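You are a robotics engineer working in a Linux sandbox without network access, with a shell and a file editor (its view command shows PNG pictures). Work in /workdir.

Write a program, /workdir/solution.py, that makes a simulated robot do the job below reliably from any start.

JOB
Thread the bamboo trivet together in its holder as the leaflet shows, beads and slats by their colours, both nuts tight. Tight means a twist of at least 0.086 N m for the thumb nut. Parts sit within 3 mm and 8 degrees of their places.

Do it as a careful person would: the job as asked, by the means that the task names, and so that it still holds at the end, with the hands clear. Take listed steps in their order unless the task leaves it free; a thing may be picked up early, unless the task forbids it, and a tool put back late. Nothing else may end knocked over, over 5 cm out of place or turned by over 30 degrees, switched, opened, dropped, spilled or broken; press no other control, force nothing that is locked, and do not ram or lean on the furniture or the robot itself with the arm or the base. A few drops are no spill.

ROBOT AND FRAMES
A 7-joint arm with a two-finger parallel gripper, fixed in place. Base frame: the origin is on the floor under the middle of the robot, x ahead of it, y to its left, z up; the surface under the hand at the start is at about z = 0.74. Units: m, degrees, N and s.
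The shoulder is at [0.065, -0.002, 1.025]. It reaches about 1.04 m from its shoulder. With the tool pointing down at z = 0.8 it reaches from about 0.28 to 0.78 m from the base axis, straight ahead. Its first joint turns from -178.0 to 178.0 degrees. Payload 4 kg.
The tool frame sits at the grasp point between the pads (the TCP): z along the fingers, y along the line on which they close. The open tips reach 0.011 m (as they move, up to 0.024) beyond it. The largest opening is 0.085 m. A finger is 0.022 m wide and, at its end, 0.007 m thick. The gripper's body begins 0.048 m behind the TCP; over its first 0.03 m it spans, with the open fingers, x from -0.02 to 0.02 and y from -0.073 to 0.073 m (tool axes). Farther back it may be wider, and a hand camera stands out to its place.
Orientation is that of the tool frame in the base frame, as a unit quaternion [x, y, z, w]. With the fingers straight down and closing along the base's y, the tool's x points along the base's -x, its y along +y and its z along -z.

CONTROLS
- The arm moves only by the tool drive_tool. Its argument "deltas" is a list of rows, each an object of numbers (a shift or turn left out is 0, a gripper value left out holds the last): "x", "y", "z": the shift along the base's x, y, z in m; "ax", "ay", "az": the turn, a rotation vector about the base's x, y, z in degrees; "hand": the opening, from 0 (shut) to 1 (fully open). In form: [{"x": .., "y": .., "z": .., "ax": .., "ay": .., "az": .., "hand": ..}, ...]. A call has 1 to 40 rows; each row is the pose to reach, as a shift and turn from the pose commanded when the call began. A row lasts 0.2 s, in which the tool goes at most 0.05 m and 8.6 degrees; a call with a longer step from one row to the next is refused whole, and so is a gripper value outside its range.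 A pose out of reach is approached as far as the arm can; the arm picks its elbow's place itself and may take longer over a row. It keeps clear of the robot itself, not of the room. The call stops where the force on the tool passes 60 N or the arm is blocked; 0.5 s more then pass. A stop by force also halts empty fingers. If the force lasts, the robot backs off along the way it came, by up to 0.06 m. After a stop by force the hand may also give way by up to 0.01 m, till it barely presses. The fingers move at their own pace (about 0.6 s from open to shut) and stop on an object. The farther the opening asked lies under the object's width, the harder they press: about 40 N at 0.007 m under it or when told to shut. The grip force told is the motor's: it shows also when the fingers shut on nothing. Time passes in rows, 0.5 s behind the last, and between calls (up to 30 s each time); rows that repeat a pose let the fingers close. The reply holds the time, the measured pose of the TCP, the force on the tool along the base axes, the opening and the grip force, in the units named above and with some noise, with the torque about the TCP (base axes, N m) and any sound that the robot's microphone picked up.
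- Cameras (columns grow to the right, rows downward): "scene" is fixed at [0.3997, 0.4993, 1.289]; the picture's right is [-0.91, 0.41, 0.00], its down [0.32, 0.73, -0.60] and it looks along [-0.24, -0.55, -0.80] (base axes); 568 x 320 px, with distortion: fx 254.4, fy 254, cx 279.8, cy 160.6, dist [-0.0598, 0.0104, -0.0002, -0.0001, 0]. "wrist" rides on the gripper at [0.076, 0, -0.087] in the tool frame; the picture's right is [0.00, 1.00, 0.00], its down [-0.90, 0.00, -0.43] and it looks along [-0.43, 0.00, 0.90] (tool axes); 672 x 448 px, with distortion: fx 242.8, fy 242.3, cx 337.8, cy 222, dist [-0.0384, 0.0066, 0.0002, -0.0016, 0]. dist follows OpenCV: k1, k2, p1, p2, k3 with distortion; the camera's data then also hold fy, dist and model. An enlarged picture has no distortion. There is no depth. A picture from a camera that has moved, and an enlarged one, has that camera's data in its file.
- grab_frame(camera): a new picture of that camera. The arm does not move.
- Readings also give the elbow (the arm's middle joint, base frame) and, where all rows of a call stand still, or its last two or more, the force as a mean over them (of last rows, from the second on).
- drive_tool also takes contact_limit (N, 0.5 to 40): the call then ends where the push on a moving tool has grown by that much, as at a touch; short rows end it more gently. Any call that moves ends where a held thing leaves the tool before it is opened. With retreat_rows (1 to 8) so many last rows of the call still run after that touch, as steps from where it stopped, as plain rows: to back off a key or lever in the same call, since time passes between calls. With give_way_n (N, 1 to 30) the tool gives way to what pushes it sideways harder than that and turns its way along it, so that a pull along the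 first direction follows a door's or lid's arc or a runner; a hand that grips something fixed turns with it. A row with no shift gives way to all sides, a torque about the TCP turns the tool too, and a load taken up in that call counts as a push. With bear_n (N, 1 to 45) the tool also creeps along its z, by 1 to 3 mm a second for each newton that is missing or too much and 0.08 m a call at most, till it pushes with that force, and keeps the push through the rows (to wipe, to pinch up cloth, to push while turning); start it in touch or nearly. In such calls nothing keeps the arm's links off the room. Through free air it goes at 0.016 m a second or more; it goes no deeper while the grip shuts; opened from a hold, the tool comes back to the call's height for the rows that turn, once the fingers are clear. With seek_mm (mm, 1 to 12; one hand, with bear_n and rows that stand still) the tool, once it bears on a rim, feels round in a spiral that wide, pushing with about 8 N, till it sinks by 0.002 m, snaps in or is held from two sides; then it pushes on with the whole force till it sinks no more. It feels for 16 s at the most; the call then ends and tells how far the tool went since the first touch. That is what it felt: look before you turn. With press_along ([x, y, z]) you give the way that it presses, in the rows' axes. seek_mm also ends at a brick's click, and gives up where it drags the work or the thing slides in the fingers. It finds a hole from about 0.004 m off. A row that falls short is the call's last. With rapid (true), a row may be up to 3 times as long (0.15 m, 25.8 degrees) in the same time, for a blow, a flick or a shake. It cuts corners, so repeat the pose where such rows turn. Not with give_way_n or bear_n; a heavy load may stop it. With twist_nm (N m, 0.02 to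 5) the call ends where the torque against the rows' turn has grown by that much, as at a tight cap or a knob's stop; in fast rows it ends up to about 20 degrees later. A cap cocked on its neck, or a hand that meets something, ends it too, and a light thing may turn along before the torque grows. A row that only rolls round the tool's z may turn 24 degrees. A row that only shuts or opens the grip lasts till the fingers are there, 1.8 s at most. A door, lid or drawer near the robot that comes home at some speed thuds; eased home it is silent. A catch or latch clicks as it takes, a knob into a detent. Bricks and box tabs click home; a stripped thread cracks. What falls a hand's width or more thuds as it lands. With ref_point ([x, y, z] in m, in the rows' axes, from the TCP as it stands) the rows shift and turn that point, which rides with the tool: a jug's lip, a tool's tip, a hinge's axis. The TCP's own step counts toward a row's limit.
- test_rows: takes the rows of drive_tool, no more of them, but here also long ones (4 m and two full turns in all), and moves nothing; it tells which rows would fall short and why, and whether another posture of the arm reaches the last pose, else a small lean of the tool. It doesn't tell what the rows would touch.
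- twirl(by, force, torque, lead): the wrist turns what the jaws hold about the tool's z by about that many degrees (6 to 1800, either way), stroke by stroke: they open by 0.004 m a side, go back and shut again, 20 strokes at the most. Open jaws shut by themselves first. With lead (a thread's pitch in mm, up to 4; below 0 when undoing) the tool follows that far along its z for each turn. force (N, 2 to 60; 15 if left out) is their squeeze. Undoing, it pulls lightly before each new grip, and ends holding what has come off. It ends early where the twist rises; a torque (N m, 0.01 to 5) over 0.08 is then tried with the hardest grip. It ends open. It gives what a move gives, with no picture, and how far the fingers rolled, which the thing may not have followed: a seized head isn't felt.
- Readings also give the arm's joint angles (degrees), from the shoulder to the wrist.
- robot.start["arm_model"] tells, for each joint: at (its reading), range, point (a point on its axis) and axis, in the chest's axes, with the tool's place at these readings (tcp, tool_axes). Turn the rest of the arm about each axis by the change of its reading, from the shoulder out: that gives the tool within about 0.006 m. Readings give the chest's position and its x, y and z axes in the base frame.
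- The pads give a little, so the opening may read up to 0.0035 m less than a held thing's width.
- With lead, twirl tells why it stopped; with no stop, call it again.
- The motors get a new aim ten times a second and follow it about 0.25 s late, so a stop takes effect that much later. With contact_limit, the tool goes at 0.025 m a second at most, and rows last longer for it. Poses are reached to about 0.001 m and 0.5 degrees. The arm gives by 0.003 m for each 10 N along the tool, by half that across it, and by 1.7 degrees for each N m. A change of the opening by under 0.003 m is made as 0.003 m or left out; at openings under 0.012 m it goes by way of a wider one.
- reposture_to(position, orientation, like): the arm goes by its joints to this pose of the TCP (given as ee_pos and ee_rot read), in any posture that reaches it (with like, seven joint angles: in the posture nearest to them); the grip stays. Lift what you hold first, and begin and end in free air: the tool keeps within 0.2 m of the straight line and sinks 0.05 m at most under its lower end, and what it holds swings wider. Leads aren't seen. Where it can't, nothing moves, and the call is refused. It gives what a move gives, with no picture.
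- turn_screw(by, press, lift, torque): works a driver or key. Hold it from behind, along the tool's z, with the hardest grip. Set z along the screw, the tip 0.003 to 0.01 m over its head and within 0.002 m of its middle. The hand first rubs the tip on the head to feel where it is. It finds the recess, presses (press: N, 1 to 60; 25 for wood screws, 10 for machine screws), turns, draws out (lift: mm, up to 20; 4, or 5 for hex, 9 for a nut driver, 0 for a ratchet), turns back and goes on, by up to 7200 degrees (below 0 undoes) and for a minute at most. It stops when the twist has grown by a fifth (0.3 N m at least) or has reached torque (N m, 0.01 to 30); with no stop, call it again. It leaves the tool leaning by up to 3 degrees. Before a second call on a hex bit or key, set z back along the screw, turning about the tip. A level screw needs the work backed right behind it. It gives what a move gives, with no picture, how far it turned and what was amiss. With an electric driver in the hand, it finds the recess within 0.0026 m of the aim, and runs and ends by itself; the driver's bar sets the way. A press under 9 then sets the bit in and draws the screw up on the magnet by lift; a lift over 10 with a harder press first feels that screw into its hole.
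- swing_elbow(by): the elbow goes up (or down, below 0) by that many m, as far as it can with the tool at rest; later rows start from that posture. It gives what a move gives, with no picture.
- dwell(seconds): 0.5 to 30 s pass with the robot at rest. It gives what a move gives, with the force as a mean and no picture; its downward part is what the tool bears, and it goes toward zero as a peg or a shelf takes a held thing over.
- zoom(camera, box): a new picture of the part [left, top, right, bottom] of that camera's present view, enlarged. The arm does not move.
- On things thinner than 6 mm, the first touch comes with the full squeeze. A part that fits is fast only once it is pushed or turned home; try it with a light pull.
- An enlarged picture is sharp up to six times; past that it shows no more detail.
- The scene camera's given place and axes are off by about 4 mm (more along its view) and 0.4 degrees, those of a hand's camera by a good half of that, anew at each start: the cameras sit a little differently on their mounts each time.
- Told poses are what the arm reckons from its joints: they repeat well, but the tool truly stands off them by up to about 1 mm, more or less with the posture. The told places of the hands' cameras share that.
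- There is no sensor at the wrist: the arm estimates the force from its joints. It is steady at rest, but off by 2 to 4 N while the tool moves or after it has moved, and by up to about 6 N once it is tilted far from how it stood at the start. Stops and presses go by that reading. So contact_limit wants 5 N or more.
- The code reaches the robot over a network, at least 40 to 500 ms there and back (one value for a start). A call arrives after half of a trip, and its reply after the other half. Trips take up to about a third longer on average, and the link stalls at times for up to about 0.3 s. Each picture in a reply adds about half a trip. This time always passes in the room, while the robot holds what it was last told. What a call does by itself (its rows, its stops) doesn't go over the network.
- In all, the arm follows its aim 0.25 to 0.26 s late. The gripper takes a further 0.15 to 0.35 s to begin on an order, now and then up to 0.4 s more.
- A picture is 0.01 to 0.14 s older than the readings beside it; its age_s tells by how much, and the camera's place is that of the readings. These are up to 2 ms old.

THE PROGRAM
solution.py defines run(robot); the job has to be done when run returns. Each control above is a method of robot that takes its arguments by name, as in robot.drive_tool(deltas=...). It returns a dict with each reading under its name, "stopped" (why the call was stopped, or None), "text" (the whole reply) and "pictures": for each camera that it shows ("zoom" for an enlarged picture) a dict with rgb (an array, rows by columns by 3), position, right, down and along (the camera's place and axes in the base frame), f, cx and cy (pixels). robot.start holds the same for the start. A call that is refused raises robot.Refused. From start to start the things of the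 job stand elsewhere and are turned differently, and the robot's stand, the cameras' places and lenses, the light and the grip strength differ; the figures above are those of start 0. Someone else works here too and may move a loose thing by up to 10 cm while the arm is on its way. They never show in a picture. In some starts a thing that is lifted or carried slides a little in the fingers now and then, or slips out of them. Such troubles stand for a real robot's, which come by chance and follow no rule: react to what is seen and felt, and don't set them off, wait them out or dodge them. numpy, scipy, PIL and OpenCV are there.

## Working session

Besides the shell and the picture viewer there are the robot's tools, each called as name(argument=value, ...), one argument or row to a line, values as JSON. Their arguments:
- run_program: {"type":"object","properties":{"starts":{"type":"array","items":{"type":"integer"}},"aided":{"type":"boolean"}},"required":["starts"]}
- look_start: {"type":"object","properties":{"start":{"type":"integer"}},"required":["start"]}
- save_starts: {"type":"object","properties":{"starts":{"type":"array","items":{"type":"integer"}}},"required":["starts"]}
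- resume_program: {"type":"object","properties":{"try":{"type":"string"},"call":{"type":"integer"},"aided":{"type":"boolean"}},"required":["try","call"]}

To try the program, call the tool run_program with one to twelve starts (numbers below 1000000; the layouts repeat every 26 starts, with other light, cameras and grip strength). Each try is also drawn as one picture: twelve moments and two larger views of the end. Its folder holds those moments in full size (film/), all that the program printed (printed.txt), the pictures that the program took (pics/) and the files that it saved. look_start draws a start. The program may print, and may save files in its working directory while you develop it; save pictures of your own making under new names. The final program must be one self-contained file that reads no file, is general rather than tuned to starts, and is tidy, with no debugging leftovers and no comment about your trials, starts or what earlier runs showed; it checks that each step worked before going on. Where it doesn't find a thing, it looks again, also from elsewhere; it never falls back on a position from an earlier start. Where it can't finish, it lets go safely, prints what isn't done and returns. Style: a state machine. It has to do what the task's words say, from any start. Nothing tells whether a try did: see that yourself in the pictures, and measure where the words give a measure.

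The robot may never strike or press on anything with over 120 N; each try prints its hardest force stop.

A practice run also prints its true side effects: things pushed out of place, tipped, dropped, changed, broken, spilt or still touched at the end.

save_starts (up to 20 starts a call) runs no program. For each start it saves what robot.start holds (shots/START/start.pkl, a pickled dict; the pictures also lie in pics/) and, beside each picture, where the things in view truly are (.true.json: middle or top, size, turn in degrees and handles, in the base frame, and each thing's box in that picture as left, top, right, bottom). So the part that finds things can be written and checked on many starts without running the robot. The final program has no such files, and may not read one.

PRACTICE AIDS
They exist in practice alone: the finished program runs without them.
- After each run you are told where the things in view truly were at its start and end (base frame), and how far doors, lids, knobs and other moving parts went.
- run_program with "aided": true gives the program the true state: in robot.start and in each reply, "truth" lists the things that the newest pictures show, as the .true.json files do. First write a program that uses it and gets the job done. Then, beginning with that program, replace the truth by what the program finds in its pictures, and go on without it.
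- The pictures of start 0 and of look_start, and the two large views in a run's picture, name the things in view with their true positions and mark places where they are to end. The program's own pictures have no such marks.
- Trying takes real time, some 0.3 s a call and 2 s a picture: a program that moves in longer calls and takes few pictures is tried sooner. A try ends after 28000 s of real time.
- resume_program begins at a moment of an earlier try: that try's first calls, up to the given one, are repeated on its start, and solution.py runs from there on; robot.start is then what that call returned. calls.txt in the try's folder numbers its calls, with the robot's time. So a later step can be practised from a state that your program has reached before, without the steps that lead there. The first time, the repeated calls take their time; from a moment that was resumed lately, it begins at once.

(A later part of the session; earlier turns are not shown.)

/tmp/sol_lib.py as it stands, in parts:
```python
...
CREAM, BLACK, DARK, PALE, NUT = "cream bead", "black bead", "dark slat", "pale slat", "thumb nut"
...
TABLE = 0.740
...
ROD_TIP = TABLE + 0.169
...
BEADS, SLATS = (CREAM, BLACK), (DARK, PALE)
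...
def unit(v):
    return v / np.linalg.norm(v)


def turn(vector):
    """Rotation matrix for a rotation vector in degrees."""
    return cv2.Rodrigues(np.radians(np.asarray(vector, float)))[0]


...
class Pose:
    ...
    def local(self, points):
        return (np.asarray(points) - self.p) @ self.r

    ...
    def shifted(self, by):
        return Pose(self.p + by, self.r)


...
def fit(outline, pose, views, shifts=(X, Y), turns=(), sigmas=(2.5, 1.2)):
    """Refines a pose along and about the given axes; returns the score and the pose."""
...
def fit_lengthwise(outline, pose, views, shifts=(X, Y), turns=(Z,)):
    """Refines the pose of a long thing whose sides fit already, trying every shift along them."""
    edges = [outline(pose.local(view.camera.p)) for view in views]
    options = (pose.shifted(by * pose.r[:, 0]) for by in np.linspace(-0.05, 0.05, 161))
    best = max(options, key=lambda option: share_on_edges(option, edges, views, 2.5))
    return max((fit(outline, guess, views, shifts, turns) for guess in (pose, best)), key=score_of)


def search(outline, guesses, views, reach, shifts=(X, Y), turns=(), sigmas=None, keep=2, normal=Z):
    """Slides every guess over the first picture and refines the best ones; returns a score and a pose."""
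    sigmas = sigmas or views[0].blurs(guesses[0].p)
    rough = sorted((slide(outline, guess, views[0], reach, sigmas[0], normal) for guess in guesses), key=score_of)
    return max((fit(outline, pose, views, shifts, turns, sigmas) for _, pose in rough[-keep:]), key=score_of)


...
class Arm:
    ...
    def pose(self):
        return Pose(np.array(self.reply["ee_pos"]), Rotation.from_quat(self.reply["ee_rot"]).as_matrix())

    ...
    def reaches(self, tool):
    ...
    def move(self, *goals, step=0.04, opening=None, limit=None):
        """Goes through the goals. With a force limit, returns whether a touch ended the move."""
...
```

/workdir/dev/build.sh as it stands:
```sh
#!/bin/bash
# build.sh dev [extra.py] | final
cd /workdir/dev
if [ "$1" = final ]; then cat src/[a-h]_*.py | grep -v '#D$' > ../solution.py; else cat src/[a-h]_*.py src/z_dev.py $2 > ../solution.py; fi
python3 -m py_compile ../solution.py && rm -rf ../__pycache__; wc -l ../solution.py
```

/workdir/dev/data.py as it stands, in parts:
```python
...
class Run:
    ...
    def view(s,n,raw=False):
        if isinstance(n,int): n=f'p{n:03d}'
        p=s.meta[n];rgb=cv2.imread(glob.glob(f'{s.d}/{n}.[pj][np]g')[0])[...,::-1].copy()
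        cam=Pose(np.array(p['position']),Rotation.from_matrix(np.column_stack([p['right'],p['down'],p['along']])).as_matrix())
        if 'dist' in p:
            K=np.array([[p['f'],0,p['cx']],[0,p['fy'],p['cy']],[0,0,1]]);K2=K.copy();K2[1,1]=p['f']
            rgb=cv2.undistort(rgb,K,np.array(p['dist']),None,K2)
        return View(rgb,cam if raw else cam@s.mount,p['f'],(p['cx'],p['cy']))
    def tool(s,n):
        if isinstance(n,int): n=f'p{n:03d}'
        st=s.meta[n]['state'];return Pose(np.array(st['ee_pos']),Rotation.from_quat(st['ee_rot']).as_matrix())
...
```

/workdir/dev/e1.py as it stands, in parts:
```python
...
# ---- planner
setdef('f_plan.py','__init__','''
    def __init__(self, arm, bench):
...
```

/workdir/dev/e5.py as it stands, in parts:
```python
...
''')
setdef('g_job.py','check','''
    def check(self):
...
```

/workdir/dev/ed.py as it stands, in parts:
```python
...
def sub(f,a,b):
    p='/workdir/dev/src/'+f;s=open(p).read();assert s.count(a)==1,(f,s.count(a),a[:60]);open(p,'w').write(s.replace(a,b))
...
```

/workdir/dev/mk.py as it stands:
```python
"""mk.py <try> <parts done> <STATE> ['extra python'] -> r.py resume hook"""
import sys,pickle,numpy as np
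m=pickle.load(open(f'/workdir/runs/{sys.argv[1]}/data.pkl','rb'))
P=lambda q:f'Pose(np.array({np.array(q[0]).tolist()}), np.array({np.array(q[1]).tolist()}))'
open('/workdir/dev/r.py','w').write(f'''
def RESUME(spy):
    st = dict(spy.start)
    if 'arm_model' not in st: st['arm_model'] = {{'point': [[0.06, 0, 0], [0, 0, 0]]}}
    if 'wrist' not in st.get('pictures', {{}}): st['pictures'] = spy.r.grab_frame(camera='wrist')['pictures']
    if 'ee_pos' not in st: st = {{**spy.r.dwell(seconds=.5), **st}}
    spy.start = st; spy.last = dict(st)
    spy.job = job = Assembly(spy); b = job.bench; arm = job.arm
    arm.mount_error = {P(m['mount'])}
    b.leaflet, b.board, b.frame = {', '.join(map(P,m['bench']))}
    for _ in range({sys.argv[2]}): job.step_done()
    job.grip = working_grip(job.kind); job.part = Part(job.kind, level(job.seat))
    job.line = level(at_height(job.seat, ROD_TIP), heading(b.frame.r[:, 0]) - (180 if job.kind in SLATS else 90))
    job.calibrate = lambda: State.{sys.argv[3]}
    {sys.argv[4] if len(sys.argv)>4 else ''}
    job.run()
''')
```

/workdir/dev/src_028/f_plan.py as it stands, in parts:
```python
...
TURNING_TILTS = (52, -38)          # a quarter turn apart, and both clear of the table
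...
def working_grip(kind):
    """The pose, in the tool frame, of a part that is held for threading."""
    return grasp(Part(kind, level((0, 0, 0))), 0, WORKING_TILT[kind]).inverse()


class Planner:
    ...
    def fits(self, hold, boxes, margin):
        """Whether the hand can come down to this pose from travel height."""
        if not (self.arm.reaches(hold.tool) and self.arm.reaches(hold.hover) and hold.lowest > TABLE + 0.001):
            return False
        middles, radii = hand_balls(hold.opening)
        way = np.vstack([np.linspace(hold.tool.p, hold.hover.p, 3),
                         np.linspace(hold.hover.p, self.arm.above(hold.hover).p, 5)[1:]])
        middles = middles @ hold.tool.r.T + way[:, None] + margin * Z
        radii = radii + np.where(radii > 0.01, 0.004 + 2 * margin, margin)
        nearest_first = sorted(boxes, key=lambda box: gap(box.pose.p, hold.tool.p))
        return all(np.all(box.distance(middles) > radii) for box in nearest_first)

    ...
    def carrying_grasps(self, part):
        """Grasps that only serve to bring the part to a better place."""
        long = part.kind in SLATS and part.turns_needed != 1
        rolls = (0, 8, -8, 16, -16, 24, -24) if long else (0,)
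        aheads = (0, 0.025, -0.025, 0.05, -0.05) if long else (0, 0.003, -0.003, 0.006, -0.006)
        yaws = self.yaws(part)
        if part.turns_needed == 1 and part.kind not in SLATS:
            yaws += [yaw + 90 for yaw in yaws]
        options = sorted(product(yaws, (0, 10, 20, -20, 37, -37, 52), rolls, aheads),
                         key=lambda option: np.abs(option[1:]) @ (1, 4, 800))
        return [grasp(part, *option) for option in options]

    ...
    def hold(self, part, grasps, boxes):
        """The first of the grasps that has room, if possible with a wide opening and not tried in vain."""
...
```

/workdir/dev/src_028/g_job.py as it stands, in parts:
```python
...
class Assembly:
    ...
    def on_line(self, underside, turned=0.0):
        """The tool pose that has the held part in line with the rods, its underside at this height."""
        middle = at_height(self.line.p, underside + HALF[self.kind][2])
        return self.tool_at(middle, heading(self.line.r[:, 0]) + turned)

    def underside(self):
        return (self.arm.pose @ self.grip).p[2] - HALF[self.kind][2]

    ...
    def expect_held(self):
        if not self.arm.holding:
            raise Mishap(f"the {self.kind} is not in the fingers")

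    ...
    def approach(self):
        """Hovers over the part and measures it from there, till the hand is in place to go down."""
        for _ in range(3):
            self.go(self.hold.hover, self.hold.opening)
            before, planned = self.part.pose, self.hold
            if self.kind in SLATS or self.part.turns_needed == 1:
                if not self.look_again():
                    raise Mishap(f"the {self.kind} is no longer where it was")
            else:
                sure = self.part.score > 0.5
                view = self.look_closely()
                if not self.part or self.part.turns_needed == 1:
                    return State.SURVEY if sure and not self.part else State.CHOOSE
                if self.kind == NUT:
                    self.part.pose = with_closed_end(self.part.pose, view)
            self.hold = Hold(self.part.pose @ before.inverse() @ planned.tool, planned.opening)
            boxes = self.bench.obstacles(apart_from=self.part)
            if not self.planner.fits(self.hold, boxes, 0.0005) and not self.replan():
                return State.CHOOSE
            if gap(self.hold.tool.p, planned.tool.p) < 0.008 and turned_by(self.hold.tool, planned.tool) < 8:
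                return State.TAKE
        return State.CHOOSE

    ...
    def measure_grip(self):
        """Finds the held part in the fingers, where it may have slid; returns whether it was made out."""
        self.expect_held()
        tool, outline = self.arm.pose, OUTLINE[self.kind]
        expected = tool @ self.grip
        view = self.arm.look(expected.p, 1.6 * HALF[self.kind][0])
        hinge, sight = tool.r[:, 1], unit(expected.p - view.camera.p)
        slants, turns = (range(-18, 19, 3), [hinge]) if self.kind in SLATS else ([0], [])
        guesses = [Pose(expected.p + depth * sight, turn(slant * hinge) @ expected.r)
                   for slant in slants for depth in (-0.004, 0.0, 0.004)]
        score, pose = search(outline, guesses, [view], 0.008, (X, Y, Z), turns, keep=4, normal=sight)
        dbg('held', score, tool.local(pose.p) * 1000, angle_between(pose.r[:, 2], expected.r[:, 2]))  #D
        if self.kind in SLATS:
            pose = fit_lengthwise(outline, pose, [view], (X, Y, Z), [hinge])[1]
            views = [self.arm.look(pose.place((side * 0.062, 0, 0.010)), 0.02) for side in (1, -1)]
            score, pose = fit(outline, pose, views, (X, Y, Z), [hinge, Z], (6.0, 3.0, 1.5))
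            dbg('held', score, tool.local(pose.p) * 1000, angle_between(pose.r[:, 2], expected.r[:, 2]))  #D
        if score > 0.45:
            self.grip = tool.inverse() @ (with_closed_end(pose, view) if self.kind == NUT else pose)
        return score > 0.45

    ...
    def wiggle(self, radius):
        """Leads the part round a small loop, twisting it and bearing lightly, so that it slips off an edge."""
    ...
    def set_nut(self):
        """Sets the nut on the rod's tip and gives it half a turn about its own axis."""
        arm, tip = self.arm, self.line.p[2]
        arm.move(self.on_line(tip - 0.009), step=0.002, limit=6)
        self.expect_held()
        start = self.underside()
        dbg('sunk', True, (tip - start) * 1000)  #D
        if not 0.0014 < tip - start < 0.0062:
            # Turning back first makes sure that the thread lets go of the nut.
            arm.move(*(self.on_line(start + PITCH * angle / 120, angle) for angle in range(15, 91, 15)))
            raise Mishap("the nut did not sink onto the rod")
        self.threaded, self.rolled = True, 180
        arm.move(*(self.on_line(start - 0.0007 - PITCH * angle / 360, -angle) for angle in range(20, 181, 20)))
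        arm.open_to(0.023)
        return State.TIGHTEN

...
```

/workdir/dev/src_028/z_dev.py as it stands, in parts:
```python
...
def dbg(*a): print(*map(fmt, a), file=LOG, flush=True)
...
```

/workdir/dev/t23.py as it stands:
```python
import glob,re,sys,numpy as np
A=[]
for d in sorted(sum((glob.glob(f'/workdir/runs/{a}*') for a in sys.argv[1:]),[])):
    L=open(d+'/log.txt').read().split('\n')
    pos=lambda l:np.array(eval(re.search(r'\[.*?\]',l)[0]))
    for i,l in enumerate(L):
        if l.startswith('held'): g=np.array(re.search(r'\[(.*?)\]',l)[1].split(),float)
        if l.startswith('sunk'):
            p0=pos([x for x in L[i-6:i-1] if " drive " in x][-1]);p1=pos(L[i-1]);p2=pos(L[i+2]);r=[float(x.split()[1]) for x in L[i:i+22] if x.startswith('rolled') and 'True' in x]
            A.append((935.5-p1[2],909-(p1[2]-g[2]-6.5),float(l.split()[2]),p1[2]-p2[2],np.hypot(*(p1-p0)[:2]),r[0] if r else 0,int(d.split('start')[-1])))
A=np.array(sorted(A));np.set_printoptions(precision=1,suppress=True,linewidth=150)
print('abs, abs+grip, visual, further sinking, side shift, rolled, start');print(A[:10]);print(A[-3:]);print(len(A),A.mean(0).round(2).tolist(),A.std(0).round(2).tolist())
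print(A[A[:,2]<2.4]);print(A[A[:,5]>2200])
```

```bash
cd /workdir/dev; sed -i 's/p0=pos(L\[i-2\])/p0=pos([x for x in L[i-6:i-1] if " drive " in x][-1])/' t23.py; python3 t23.py 026 028
```

```text
abs, abs+grip, visual, further sinking, side shift, rolled, start
[[  -0.4   -0.3    1.4    2.     1.4 2336.    30. ]
 [   0.2    0.8    1.7    2.2    0.9 2259.    19. ]
 [   1.9    2.4    3.8    0.6    0.9 2173.     5. ]
 [   2.1    1.3    2.6    0.3    0.4 2173.    16. ]
 [   2.1    2.7    3.4    0.4    0.7 2174.    51. ]
 [   2.2    2.4    2.6    0.5    0.9 2174.    20. ]
 [   2.3    2.1    2.2    0.7    0.8 2160.    35. ]
 [   2.3    2.7    3.5    0.2    0.8 2174.    32. ]
 [   2.3    2.9    3.     0.8    0.6 2159.    41. ]
 [   2.4    1.8    2.6    0.6    1.2 2184.    18. ]]
[[   3.2    2.5    3.1    0.6    0.9 2171.     5. ]
 [   3.6    2.9    3.     0.3    0.3 2160.    22. ]
 [   4.9    2.8    4.3    0.7    0.7 2174.    25. ]]
44 [2.53, 2.57, 3.31, 0.58, 0.73, 2180.7, 25.05] [0.73, 0.82, 0.76, 0.38, 0.36, 28.91, 9.62]
[[  -0.4   -0.3    1.4    2.     1.4 2336.    30. ]
 [   0.2    0.8    1.7    2.2    0.9 2259.    19. ]
 [   2.3    2.1    2.2    0.7    0.8 2160.    35. ]
 [   2.7    1.9    1.4    0.4    0.4 2182.    35. ]]
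[[  -0.4   -0.3    1.4    2.     1.4 2336.    30. ]
 [   0.2    0.8    1.7    2.2    0.9 2259.    19. ]
 [   2.6    1.3    2.6    0.4    0.5 2213.    16. ]]
```

```bash
cd /workdir/dev; python3 - <<'E'
from ed import *
f='g_job.py'
sub(f,"""        arm, tip = self.arm, self.line.p[2]
        arm.move(self.on_line(tip - 0.009), step=0.002, limit=6)
        self.expect_held()
        start = self.underside()
        dbg('sunk', True, (tip - start) * 1000)  #D
        if not 0.0014 < tip - start < 0.0062:
""","""        arm, deep = self.arm, self.on_line(ROD_TIP - 0.009)
        arm.move(deep, step=0.002, limit=6)
        if self.underside() > ROD_TIP - 0.0018:
            dbg('caught', self.underside())  #D
            self.wiggle(0.002)
            arm.move(deep, step=0.002, limit=6)
        self.expect_held()
        start = self.underside()
        dbg('sunk', True, (ROD_TIP - start) * 1000)  #D
        if not 0.001 < ROD_TIP - start < 0.0055:
""")
sub(f,"if not self.planner.fits(self.hold, boxes, 0.0005) and","if not self.planner.has_room(self.hold, boxes, 0.0005) and")
sub('f_plan.py','''        """Whether the hand can come down to this pose from travel height."""
        if not (self.arm.reaches(hold.tool) and self.arm.reaches(hold.hover) and hold.lowest > TABLE + 0.001):
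            return False
''','''        reached = self.arm.reaches(hold.tool) and self.arm.reaches(hold.hover)
        return reached and hold.lowest > TABLE + 0.001 and self.has_room(hold, boxes, margin)

    def has_room(self, hold, boxes, margin):
        """Whether the hand can come down to this pose from travel height."""
''')
sub('f_plan.py','''        yaws = self.yaws(part)
        if part.turns_needed == 1 and part.kind not in SLATS:
            yaws += [yaw + 90 for yaw in yaws]
        options = sorted(product(yaws, (0, 10, 20, -20, 37, -37, 52), rolls, aheads),
                         key=lambda option: np.abs(option[1:]) @ (1, 4, 800))
''','''        on_end = part.kind in SLATS and not long
        tilts = TURNING_TILTS if on_end else (0, 10, 20, -20, 37, -37, 52)
        yaws = self.yaws(part)
        if part.turns_needed == 1 and not on_end:
            yaws += [yaw + 90 for yaw in yaws]
        options = sorted(product(yaws, tilts, rolls, aheads), key=lambda option: np.abs(option[1:]) @ (1, 4, 800))
''')
E
cat > t24.py <<'E'
from data import *
import re,time
for d in sorted(glob.glob('/workdir/runs/028_*')):
    L=open(d+'/log.txt').read().split('\n');r=Run(d);o=[];first=False
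    for i,l in enumerate(L):
        if l.startswith('STATE'): slat='slat' in l;first=True
        if l.startswith('held') and slat and first:
            first=False
            n=int(re.match(r'  #(\d+)',L[i-1])[1]);view=r.view(n);tool=r.tool(n)
            expected=tool@working_grip(DARK)
            hinge, sight = tool.r[:, 1], unit(expected.p - view.camera.p)
            guesses = [Pose(expected.p + depth * sight, turn(slant * hinge) @ expected.r) for slant in range(-18, 19, 3) for depth in (-0.004, 0.0, 0.004)]
            s0, p0 = search(slat_outline, guesses, [view], 0.008, np.eye(3), [hinge], keep=4, normal=sight)
            s,p=fit_lengthwise(slat_outline,p0,[view],np.eye(3),[hinge])
            V=[r.view(n+1),r.view(n+2)]
            R=[fit(slat_outline,p.shifted(dd*sight),V,np.eye(3),[hinge,Z],(6.,3.,1.5)) for dd in (0,-.004,.004)]
            b=max(R,key=score_of)
            o.append(f"{n}:{R[0][0]:.2f}/{tool.local(R[0][1].p)[2]*1000:.1f}>{b[0]:.2f}/{tool.local(b[1].p)[2]*1000:.1f}")
    print(d[14:],*o)
E
python3 t24.py
```

```text
028_start15 86:0.98/18.3>0.98/18.3 162:0.99/17.1>0.99/17.1 249:0.97/18.4>0.97/18.4 341:1.00/17.4>1.00/17.4
028_start25 115:0.98/17.1>0.98/17.1 185:0.93/17.1>0.93/17.1 252:0.94/17.2>0.94/17.2 339:0.95/15.9>0.95/15.8
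028_start26 85:0.97/16.9>0.97/17.0 161:0.98/16.5>0.98/16.5 286:0.98/17.1>0.98/17.1 401:0.99/16.7>0.99/16.7
028_start27 85:0.99/17.2>1.00/17.2 159:0.97/17.1>0.97/17.1 228:0.98/17.8>0.98/17.7 322:0.98/17.2>0.98/17.2
028_start28 147:0.80/13.2>1.00/17.1 160:0.98/17.0>0.98/17.0 257:0.94/16.9>0.94/17.0 351:0.94/29.5>0.94/29.5 369:0.93/16.9>0.93/16.9 512:0.98/18.7>0.98/18.7
028_start29 93:1.03/16.9>1.03/17.0 172:1.00/17.1>1.00/17.0 274:1.02/17.2>1.02/17.2 363:1.02/16.0>1.02/16.0
028_start30 84:1.00/16.4>1.00/16.5 163:0.96/16.3>0.96/16.3 239:0.98/16.8>0.98/16.8 435:0.99/16.1>0.99/16.1
028_start31 87:0.93/18.2>0.93/18.2 168:0.94/17.4>0.94/17.3 241:0.94/17.9>0.94/17.9 338:0.92/18.1>0.92/18.1
028_start32 109:0.92/17.0>0.92/17.0 205:0.98/17.1>0.98/17.1 289:0.95/16.9>0.95/16.9 394:0.97/16.9>0.97/16.9
028_start35 81:1.02/17.2>1.02/17.2 156:0.96/16.9>0.96/16.9 238:0.96/17.3>0.96/17.3 313:0.95/16.8>0.95/16.9
028_start41 86:0.97/18.2>0.97/18.2 165:0.98/17.6>0.98/17.6 249:0.96/18.3>0.96/18.3 341:1.01/18.5>1.01/18.4
028_start51 81:0.94/16.9>0.94/17.0 155:0.97/16.5>0.97/16.5 226:0.96/16.8>0.96/16.8 444:0.99/16.8>0.99/16.8
```

```bash
cd /workdir/dev; python3 - <<'E'
from ed import *
sub('g_job.py',"""            score, pose = fit(outline, pose, views, (X, Y, Z), [hinge, Z], (6.0, 3.0, 1.5))
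""","""            score, pose = max((fit(outline, pose.shifted(depth), views, (X, Y, Z), [hinge, Z], (6.0, 3.0, 1.5))
                               for depth in depths), key=score_of)
""")
sub('g_job.py',"""        guesses = [Pose(expected.p + depth * sight, turn(slant * hinge) @ expected.r)
                   for slant in slants for depth in (-0.004, 0.0, 0.004)]
""","""        depths = np.outer((-0.004, 0.0, 0.004), sight)
        guesses = [Pose(expected.p + depth, turn(slant * hinge) @ expected.r)
                   for slant, depth in product(slants, depths)]
""")
E
python3 mk.py 028_start30 12 ALIGN 'job.todo = job.todo[:1]; sr = job.sight_rod; job.sight_rod = lambda *a: sr(*a) + (0.004, 0.0022, 0)[min(job.setbacks, 2)] * Y'; ./build.sh dev r.py; sed -n 460,462p ../runs/028_start30/calls.txt
```

```text
1642 ../solution.py
460 911.8 s drive_tool
461 916.1 s drive_tool
462 916.3 s zoom
```

resume_program(
  try="028_start30",
  call=461,
  aided=true,
)

```text
start 30: the program ran to its end; ended at 1178 s after 45 calls; force stops 0; side effects: none; picture: runs/029_start30/film.png
truly, at the start (base frame, m): cream bead middle [0.68, 0.18, 0.755], turned 0.0 degrees; cream bead middle [0.648, -0.039, 0.747], turned 22.0 degrees; dark slat middle [0.567, -0.461, 0.75], turned -103.0 degrees; black bead middle [0.59, 0.18, 0.755], turned 0.0 degrees; black bead middle [0.443, -0.008, 0.747], turned 84.0 degrees; pale slat middle [0.372, -0.325, 0.75], turned -84.0 degrees; cream bead middle [0.635, 0.18, 0.755], turned 0.0 degrees; cream bead middle [0.507, -0.068, 0.747], turned 18.0 degrees; dark slat middle [0.635, -0.387, 0.75], turned -77.0 degrees; black bead middle [0.545, 0.18, 0.755], turned 0.0 degrees; black bead middle [0.545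, 0.13, 0.755], turned 0.0 degrees; pale slat middle [0.776, -0.432, 0.75], turned -2.0 degrees; thumb nut middle [0.581, 0.243, 0.746], turned 148.0 degrees; thumb nut middle [0.421, 0.134, 0.746], turned 172.0 degrees; bead board middle [0.59, 0.155, 0.747], turned -90.0 degrees; short divider middle [0.509, 0.615, 0.764], turned -90.0 degrees
truly, at the end (base frame, m): cream bead middle [0.54, -0.17, 0.841], turned 23.0 degrees; dark slat middle [0.54, -0.225, 0.858], turned -90.0 degrees; black bead middle [0.541, -0.28, 0.875], turned -21.0 degrees; black bead middle [0.541, -0.279, 0.807], turned 135.0 degrees; pale slat middle [0.54, -0.224, 0.824], turned -90.0 degrees; cream bead middle [0.54, -0.169, 0.773], turned -24.0 degrees; cream bead middle [0.54, -0.279, 0.841], turned 66.0 degrees; dark slat middle [0.541, -0.224, 0.79], turned -90.0 degrees; black bead middle [0.54, -0.169, 0.807], turned -20.0 degrees; black bead middle [0.54, -0.17, 0.875], turned -23.0 degrees; pale slat middle [0.54, -0.225, 0.892], turned -90.0 degrees; thumb nut middle [0.54, -0.28, 0.908], turned 106.0 degrees; thumb nut middle [0.421, 0.134, 0.746], turned 172.0 degrees; trivet frame middle [0.54, -0.225, 0.827], turned -90.0 degrees
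set_nut: the nut did not sink onto the rod
The trivet is threaded and both nuts are tight.
```

```bash
cd /workdir/dev; python3 lg.py 029_start30 0 36 125 | grep -v zoom | cut -c1-125
```

```text
STATE CALIBRATE [(thumb nut -1)]
STATE ALIGN [(thumb nut -1)]
#1 917.9 drive 3 [542.7 -279.2 993.7] [20.0 -0.1 0.4] F [1.1 -1.0 0.6] w 0.0149 41.6
held 0.8944 [-0.74  0.58 20.51] 0
#3 919.8 drive 3 [521.5 -260.4 948.2] [20.0 -0.1 0.2] F [0.7 -0.9 -0.2] w 0.0149 41.7
#5 921.5 drive 3 [538.0 -305.5 947.7] [20.0 -0.0 -0.0] F [-0.5 -0.8 0.5] w 0.0149 42.1
rod 0.8539 [-1.39 -1.03  1.32]
#7 924 drive 6 [542.4 -275.1 940.1] [20.0 -0.0 -0.0] F [0.5 -0.2 0.7] w 0.0149 41.4
STATE SET_NUT [(thumb nut -1)]
#8 926.1 drive 8 [542.2 -275.6 935.9] [20.0 -0.0 -0.0] F [0.8 -0.2 0.5] w 0.0149 41.1 row 7: TOUCH
caught 0.9089
#9 930.9 drive 20 [540.8 -275.8 935.7] [20.0 0.1 -0.2] F [0.5 -2.9 5.1] w 0.0149 41.7
#10 932.4 drive 5 [541.3 -275.7 935.7] [20.0 0.2 -0.3] F [0.4 -1.0 2.3] w 0.0149 42 row 4: TOUCH
sunk True 0.3143
#11 936.9 drive 19 [539.6 -275.4 935.8] [109.8 -0.3 0.1] F [1.2 0.2 -0.8] w 0.0149 41.4
MISHAP the nut did not sink onto the rod
STATE RECOVER [(thumb nut -1)]
#12 938.7 dwell 0 [539.8 -275.3 936.0] [109.8 -0.3 0.1] F [1.2 0.2 -0.9] w 0.0149 42.2
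#13 940.6 drive 6 [539.8 -275.4 976.3] [109.8 -0.3 0.1] F [0.3 -0.3 -0.7] w 0.0149 41.9
#14 941.8 drive 2 [539.9 -275.2 994.5] [109.8 -0.3 0.1] F [0.0 -0.1 -0.8] w 0.0149 41.5
STATE ALIGN [(thumb nut -1)]
#15 945.2 drive 13 [542.6 -277.9 993.5] [35.2 0.1 0.6] F [0.1 -0.8 -0.4] w 0.0149 42.4
held 0.8965 [-1.42  0.64 19.93] 0
#17 947 drive 3 [517.5 -265.8 947.5] [35.2 -0.0 0.0] F [1.0 -0.1 -0.2] w 0.0149 41.7
#19 948.8 drive 3 [545.2 -305.4 947.2] [35.2 -0.0 0.0] F [0.2 -0.1 -1.2] w 0.0149 42.2
rod 0.7619 [-1.57 -1.5   0.8 ]
#21 951.2 drive 5 [542.2 -277.1 939.5] [35.2 -0.1 0.0] F [1.2 -0.7 0.3] w 0.0149 41.8
STATE SET_NUT [(thumb nut -1)]
#22 953.3 drive 8 [542.1 -277.6 935.7] [35.2 -0.1 0.0] F [0.7 -0.2 0.8] w 0.0149 41.9 row 6: TOUCH
caught 0.9093
#23 958.1 drive 20 [540.9 -278.4 935.3] [35.2 0.0 -0.4] F [0.2 -2.0 3.4] w 0.0149 41.8
#24 959.7 drive 5 [540.8 -278.8 933.2] [34.6 0.0 -0.3] F [0.4 -2.4 0.7] w 0.0149 41.9 row 4: TOUCH
sunk True 2.229
#25 965.5 drive 25 [540.6 -279.8 933.6] [-124.7 0.4 0.5] F [0.3 -4.1 3.1] w 0.0149 42.2
#26 967.1 drive 4 [540.7 -279.3 933.7] [-144.5 0.4 0.5] F [1.2 -4.4 1.0] w 0.0149 41.7
#27 968.9 drive 3 [540.9 -277.8 932.2] [-144.5 0.4 0.4] F [1.7 -2.2 0.2] w 0.0236 0
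STATE TIGHTEN [(thumb nut -1)]
#28 970.3 drive 3 [540.7 -276.9 933.6] [-144.5 0.3 0.0] F [1.1 -1.1 0.6] w 0.0236 0
#29 1030 twirl 0 [539.3 -279.4 935.8] [145.8 -0.8 0.2] F [0.4 -0.2 0.8] w 0.0228 0.2 fingers rolled: 790.0 strokes: 5
rolled 970 False
#30 1031 drive 3 [541.2 -277.8 931.8] [145.8 0.1 0.1] F [-0.2 0.2 0.1] w 0.0228 0
#31 1101 twirl 0 [540.7 -279.2 930.7] [145.7 -0.5 0.3] F [0.6 -1.7 0.8] w 0.0228 0 fingers rolled: 900.0 strokes: 6
rolled 1870 False
#32 1103 drive 3 [540.7 -278.7 930.1] [145.7 -0.1 -0.0] F [0.9 -1.1 0.7] w 0.0228 0.1
#33 1142 twirl 0 [541.2 -279.0 931.0] [-143.4 -0.5 0.2] F [1.0 0.0 -0.3] w 0.0228 0 fingers rolled: 322.0 strokes: 4 stopped:
rolled 2192 True
#34 1143 drive 3 [541.0 -278.2 929.3] [-143.4 -0.0 -0.0] F [0.8 0.2 0.7] w 0.0228 0
#35 1155 twirl 0 [540.9 -279.0 929.4] [-149.0 0.1 0.3] F [0.9 -1.2 0.5] w 0.0228 0 fingers rolled: 2.0 strokes: 2 stopped: th
rolled 2194 True
#36 1156 drive 4 [540.5 -279.2 1039.7] [-149.0 0.1 0.4] F [1.7 0.1 -0.2] w 0.0228 0.1
```

```bash
cd /workdir/dev; grep -l -i "crack" ../runs/02[1689]*/log.txt; cat ../runs/028_*/log.txt | grep -o -i "sound[^;]*\|heard[^;]*" | sed 's/[0-9.]\+/N/g' | sort | uniq -c | sort -rn | head -5; grep -h "torque asked" ../runs/028_start31/log.txt | sed 's/.*fingers rolled/fingers rolled/' | head -2; ./build.sh final; cp -r src src_030; grep -n "dbg\|#D\|open(\|truth\|pickle\|print(" ../solution.py; awk 'length>116' ../solution.py | wc -l; python3 t11.py 2>&1 | tail -4
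```

```text
      2 heard: thud stopped in row N: the held thing left the tool
fingers rolled: 143.0 strokes: 3 stopped: the twist at the wrist rose to the torque asked for
fingers rolled: 2.0 strokes: 2 stopped: the twist at the wrist rose to the torque asked for
1565 ../solution.py
1130:                print(f"{state.name.lower()}: {trouble}")
1134:        print(f"Not done: {missing}." if missing else "The trivet is threaded and both nuts are tight.")
0
22 12 0.2s Ud0[-40   0   0]x0w22 Cp0[-34  20   0]x-3w31->0.12/0
23 14 0.2s Cd0[85  0 -8]x-0w31->0.16/0 Cp0[ 4 10  0]x-2w31->0.08/0
24 14 0.2s Cd0[-59  10   0]x-2w31->0.19/0 Cp0[-52  37   0]x-6w31->0.18/0
25 13 0.2s Uc0[-20  37   0]x-6w24 Cp0[-45  37   0]x-6w31->0.15/0
```

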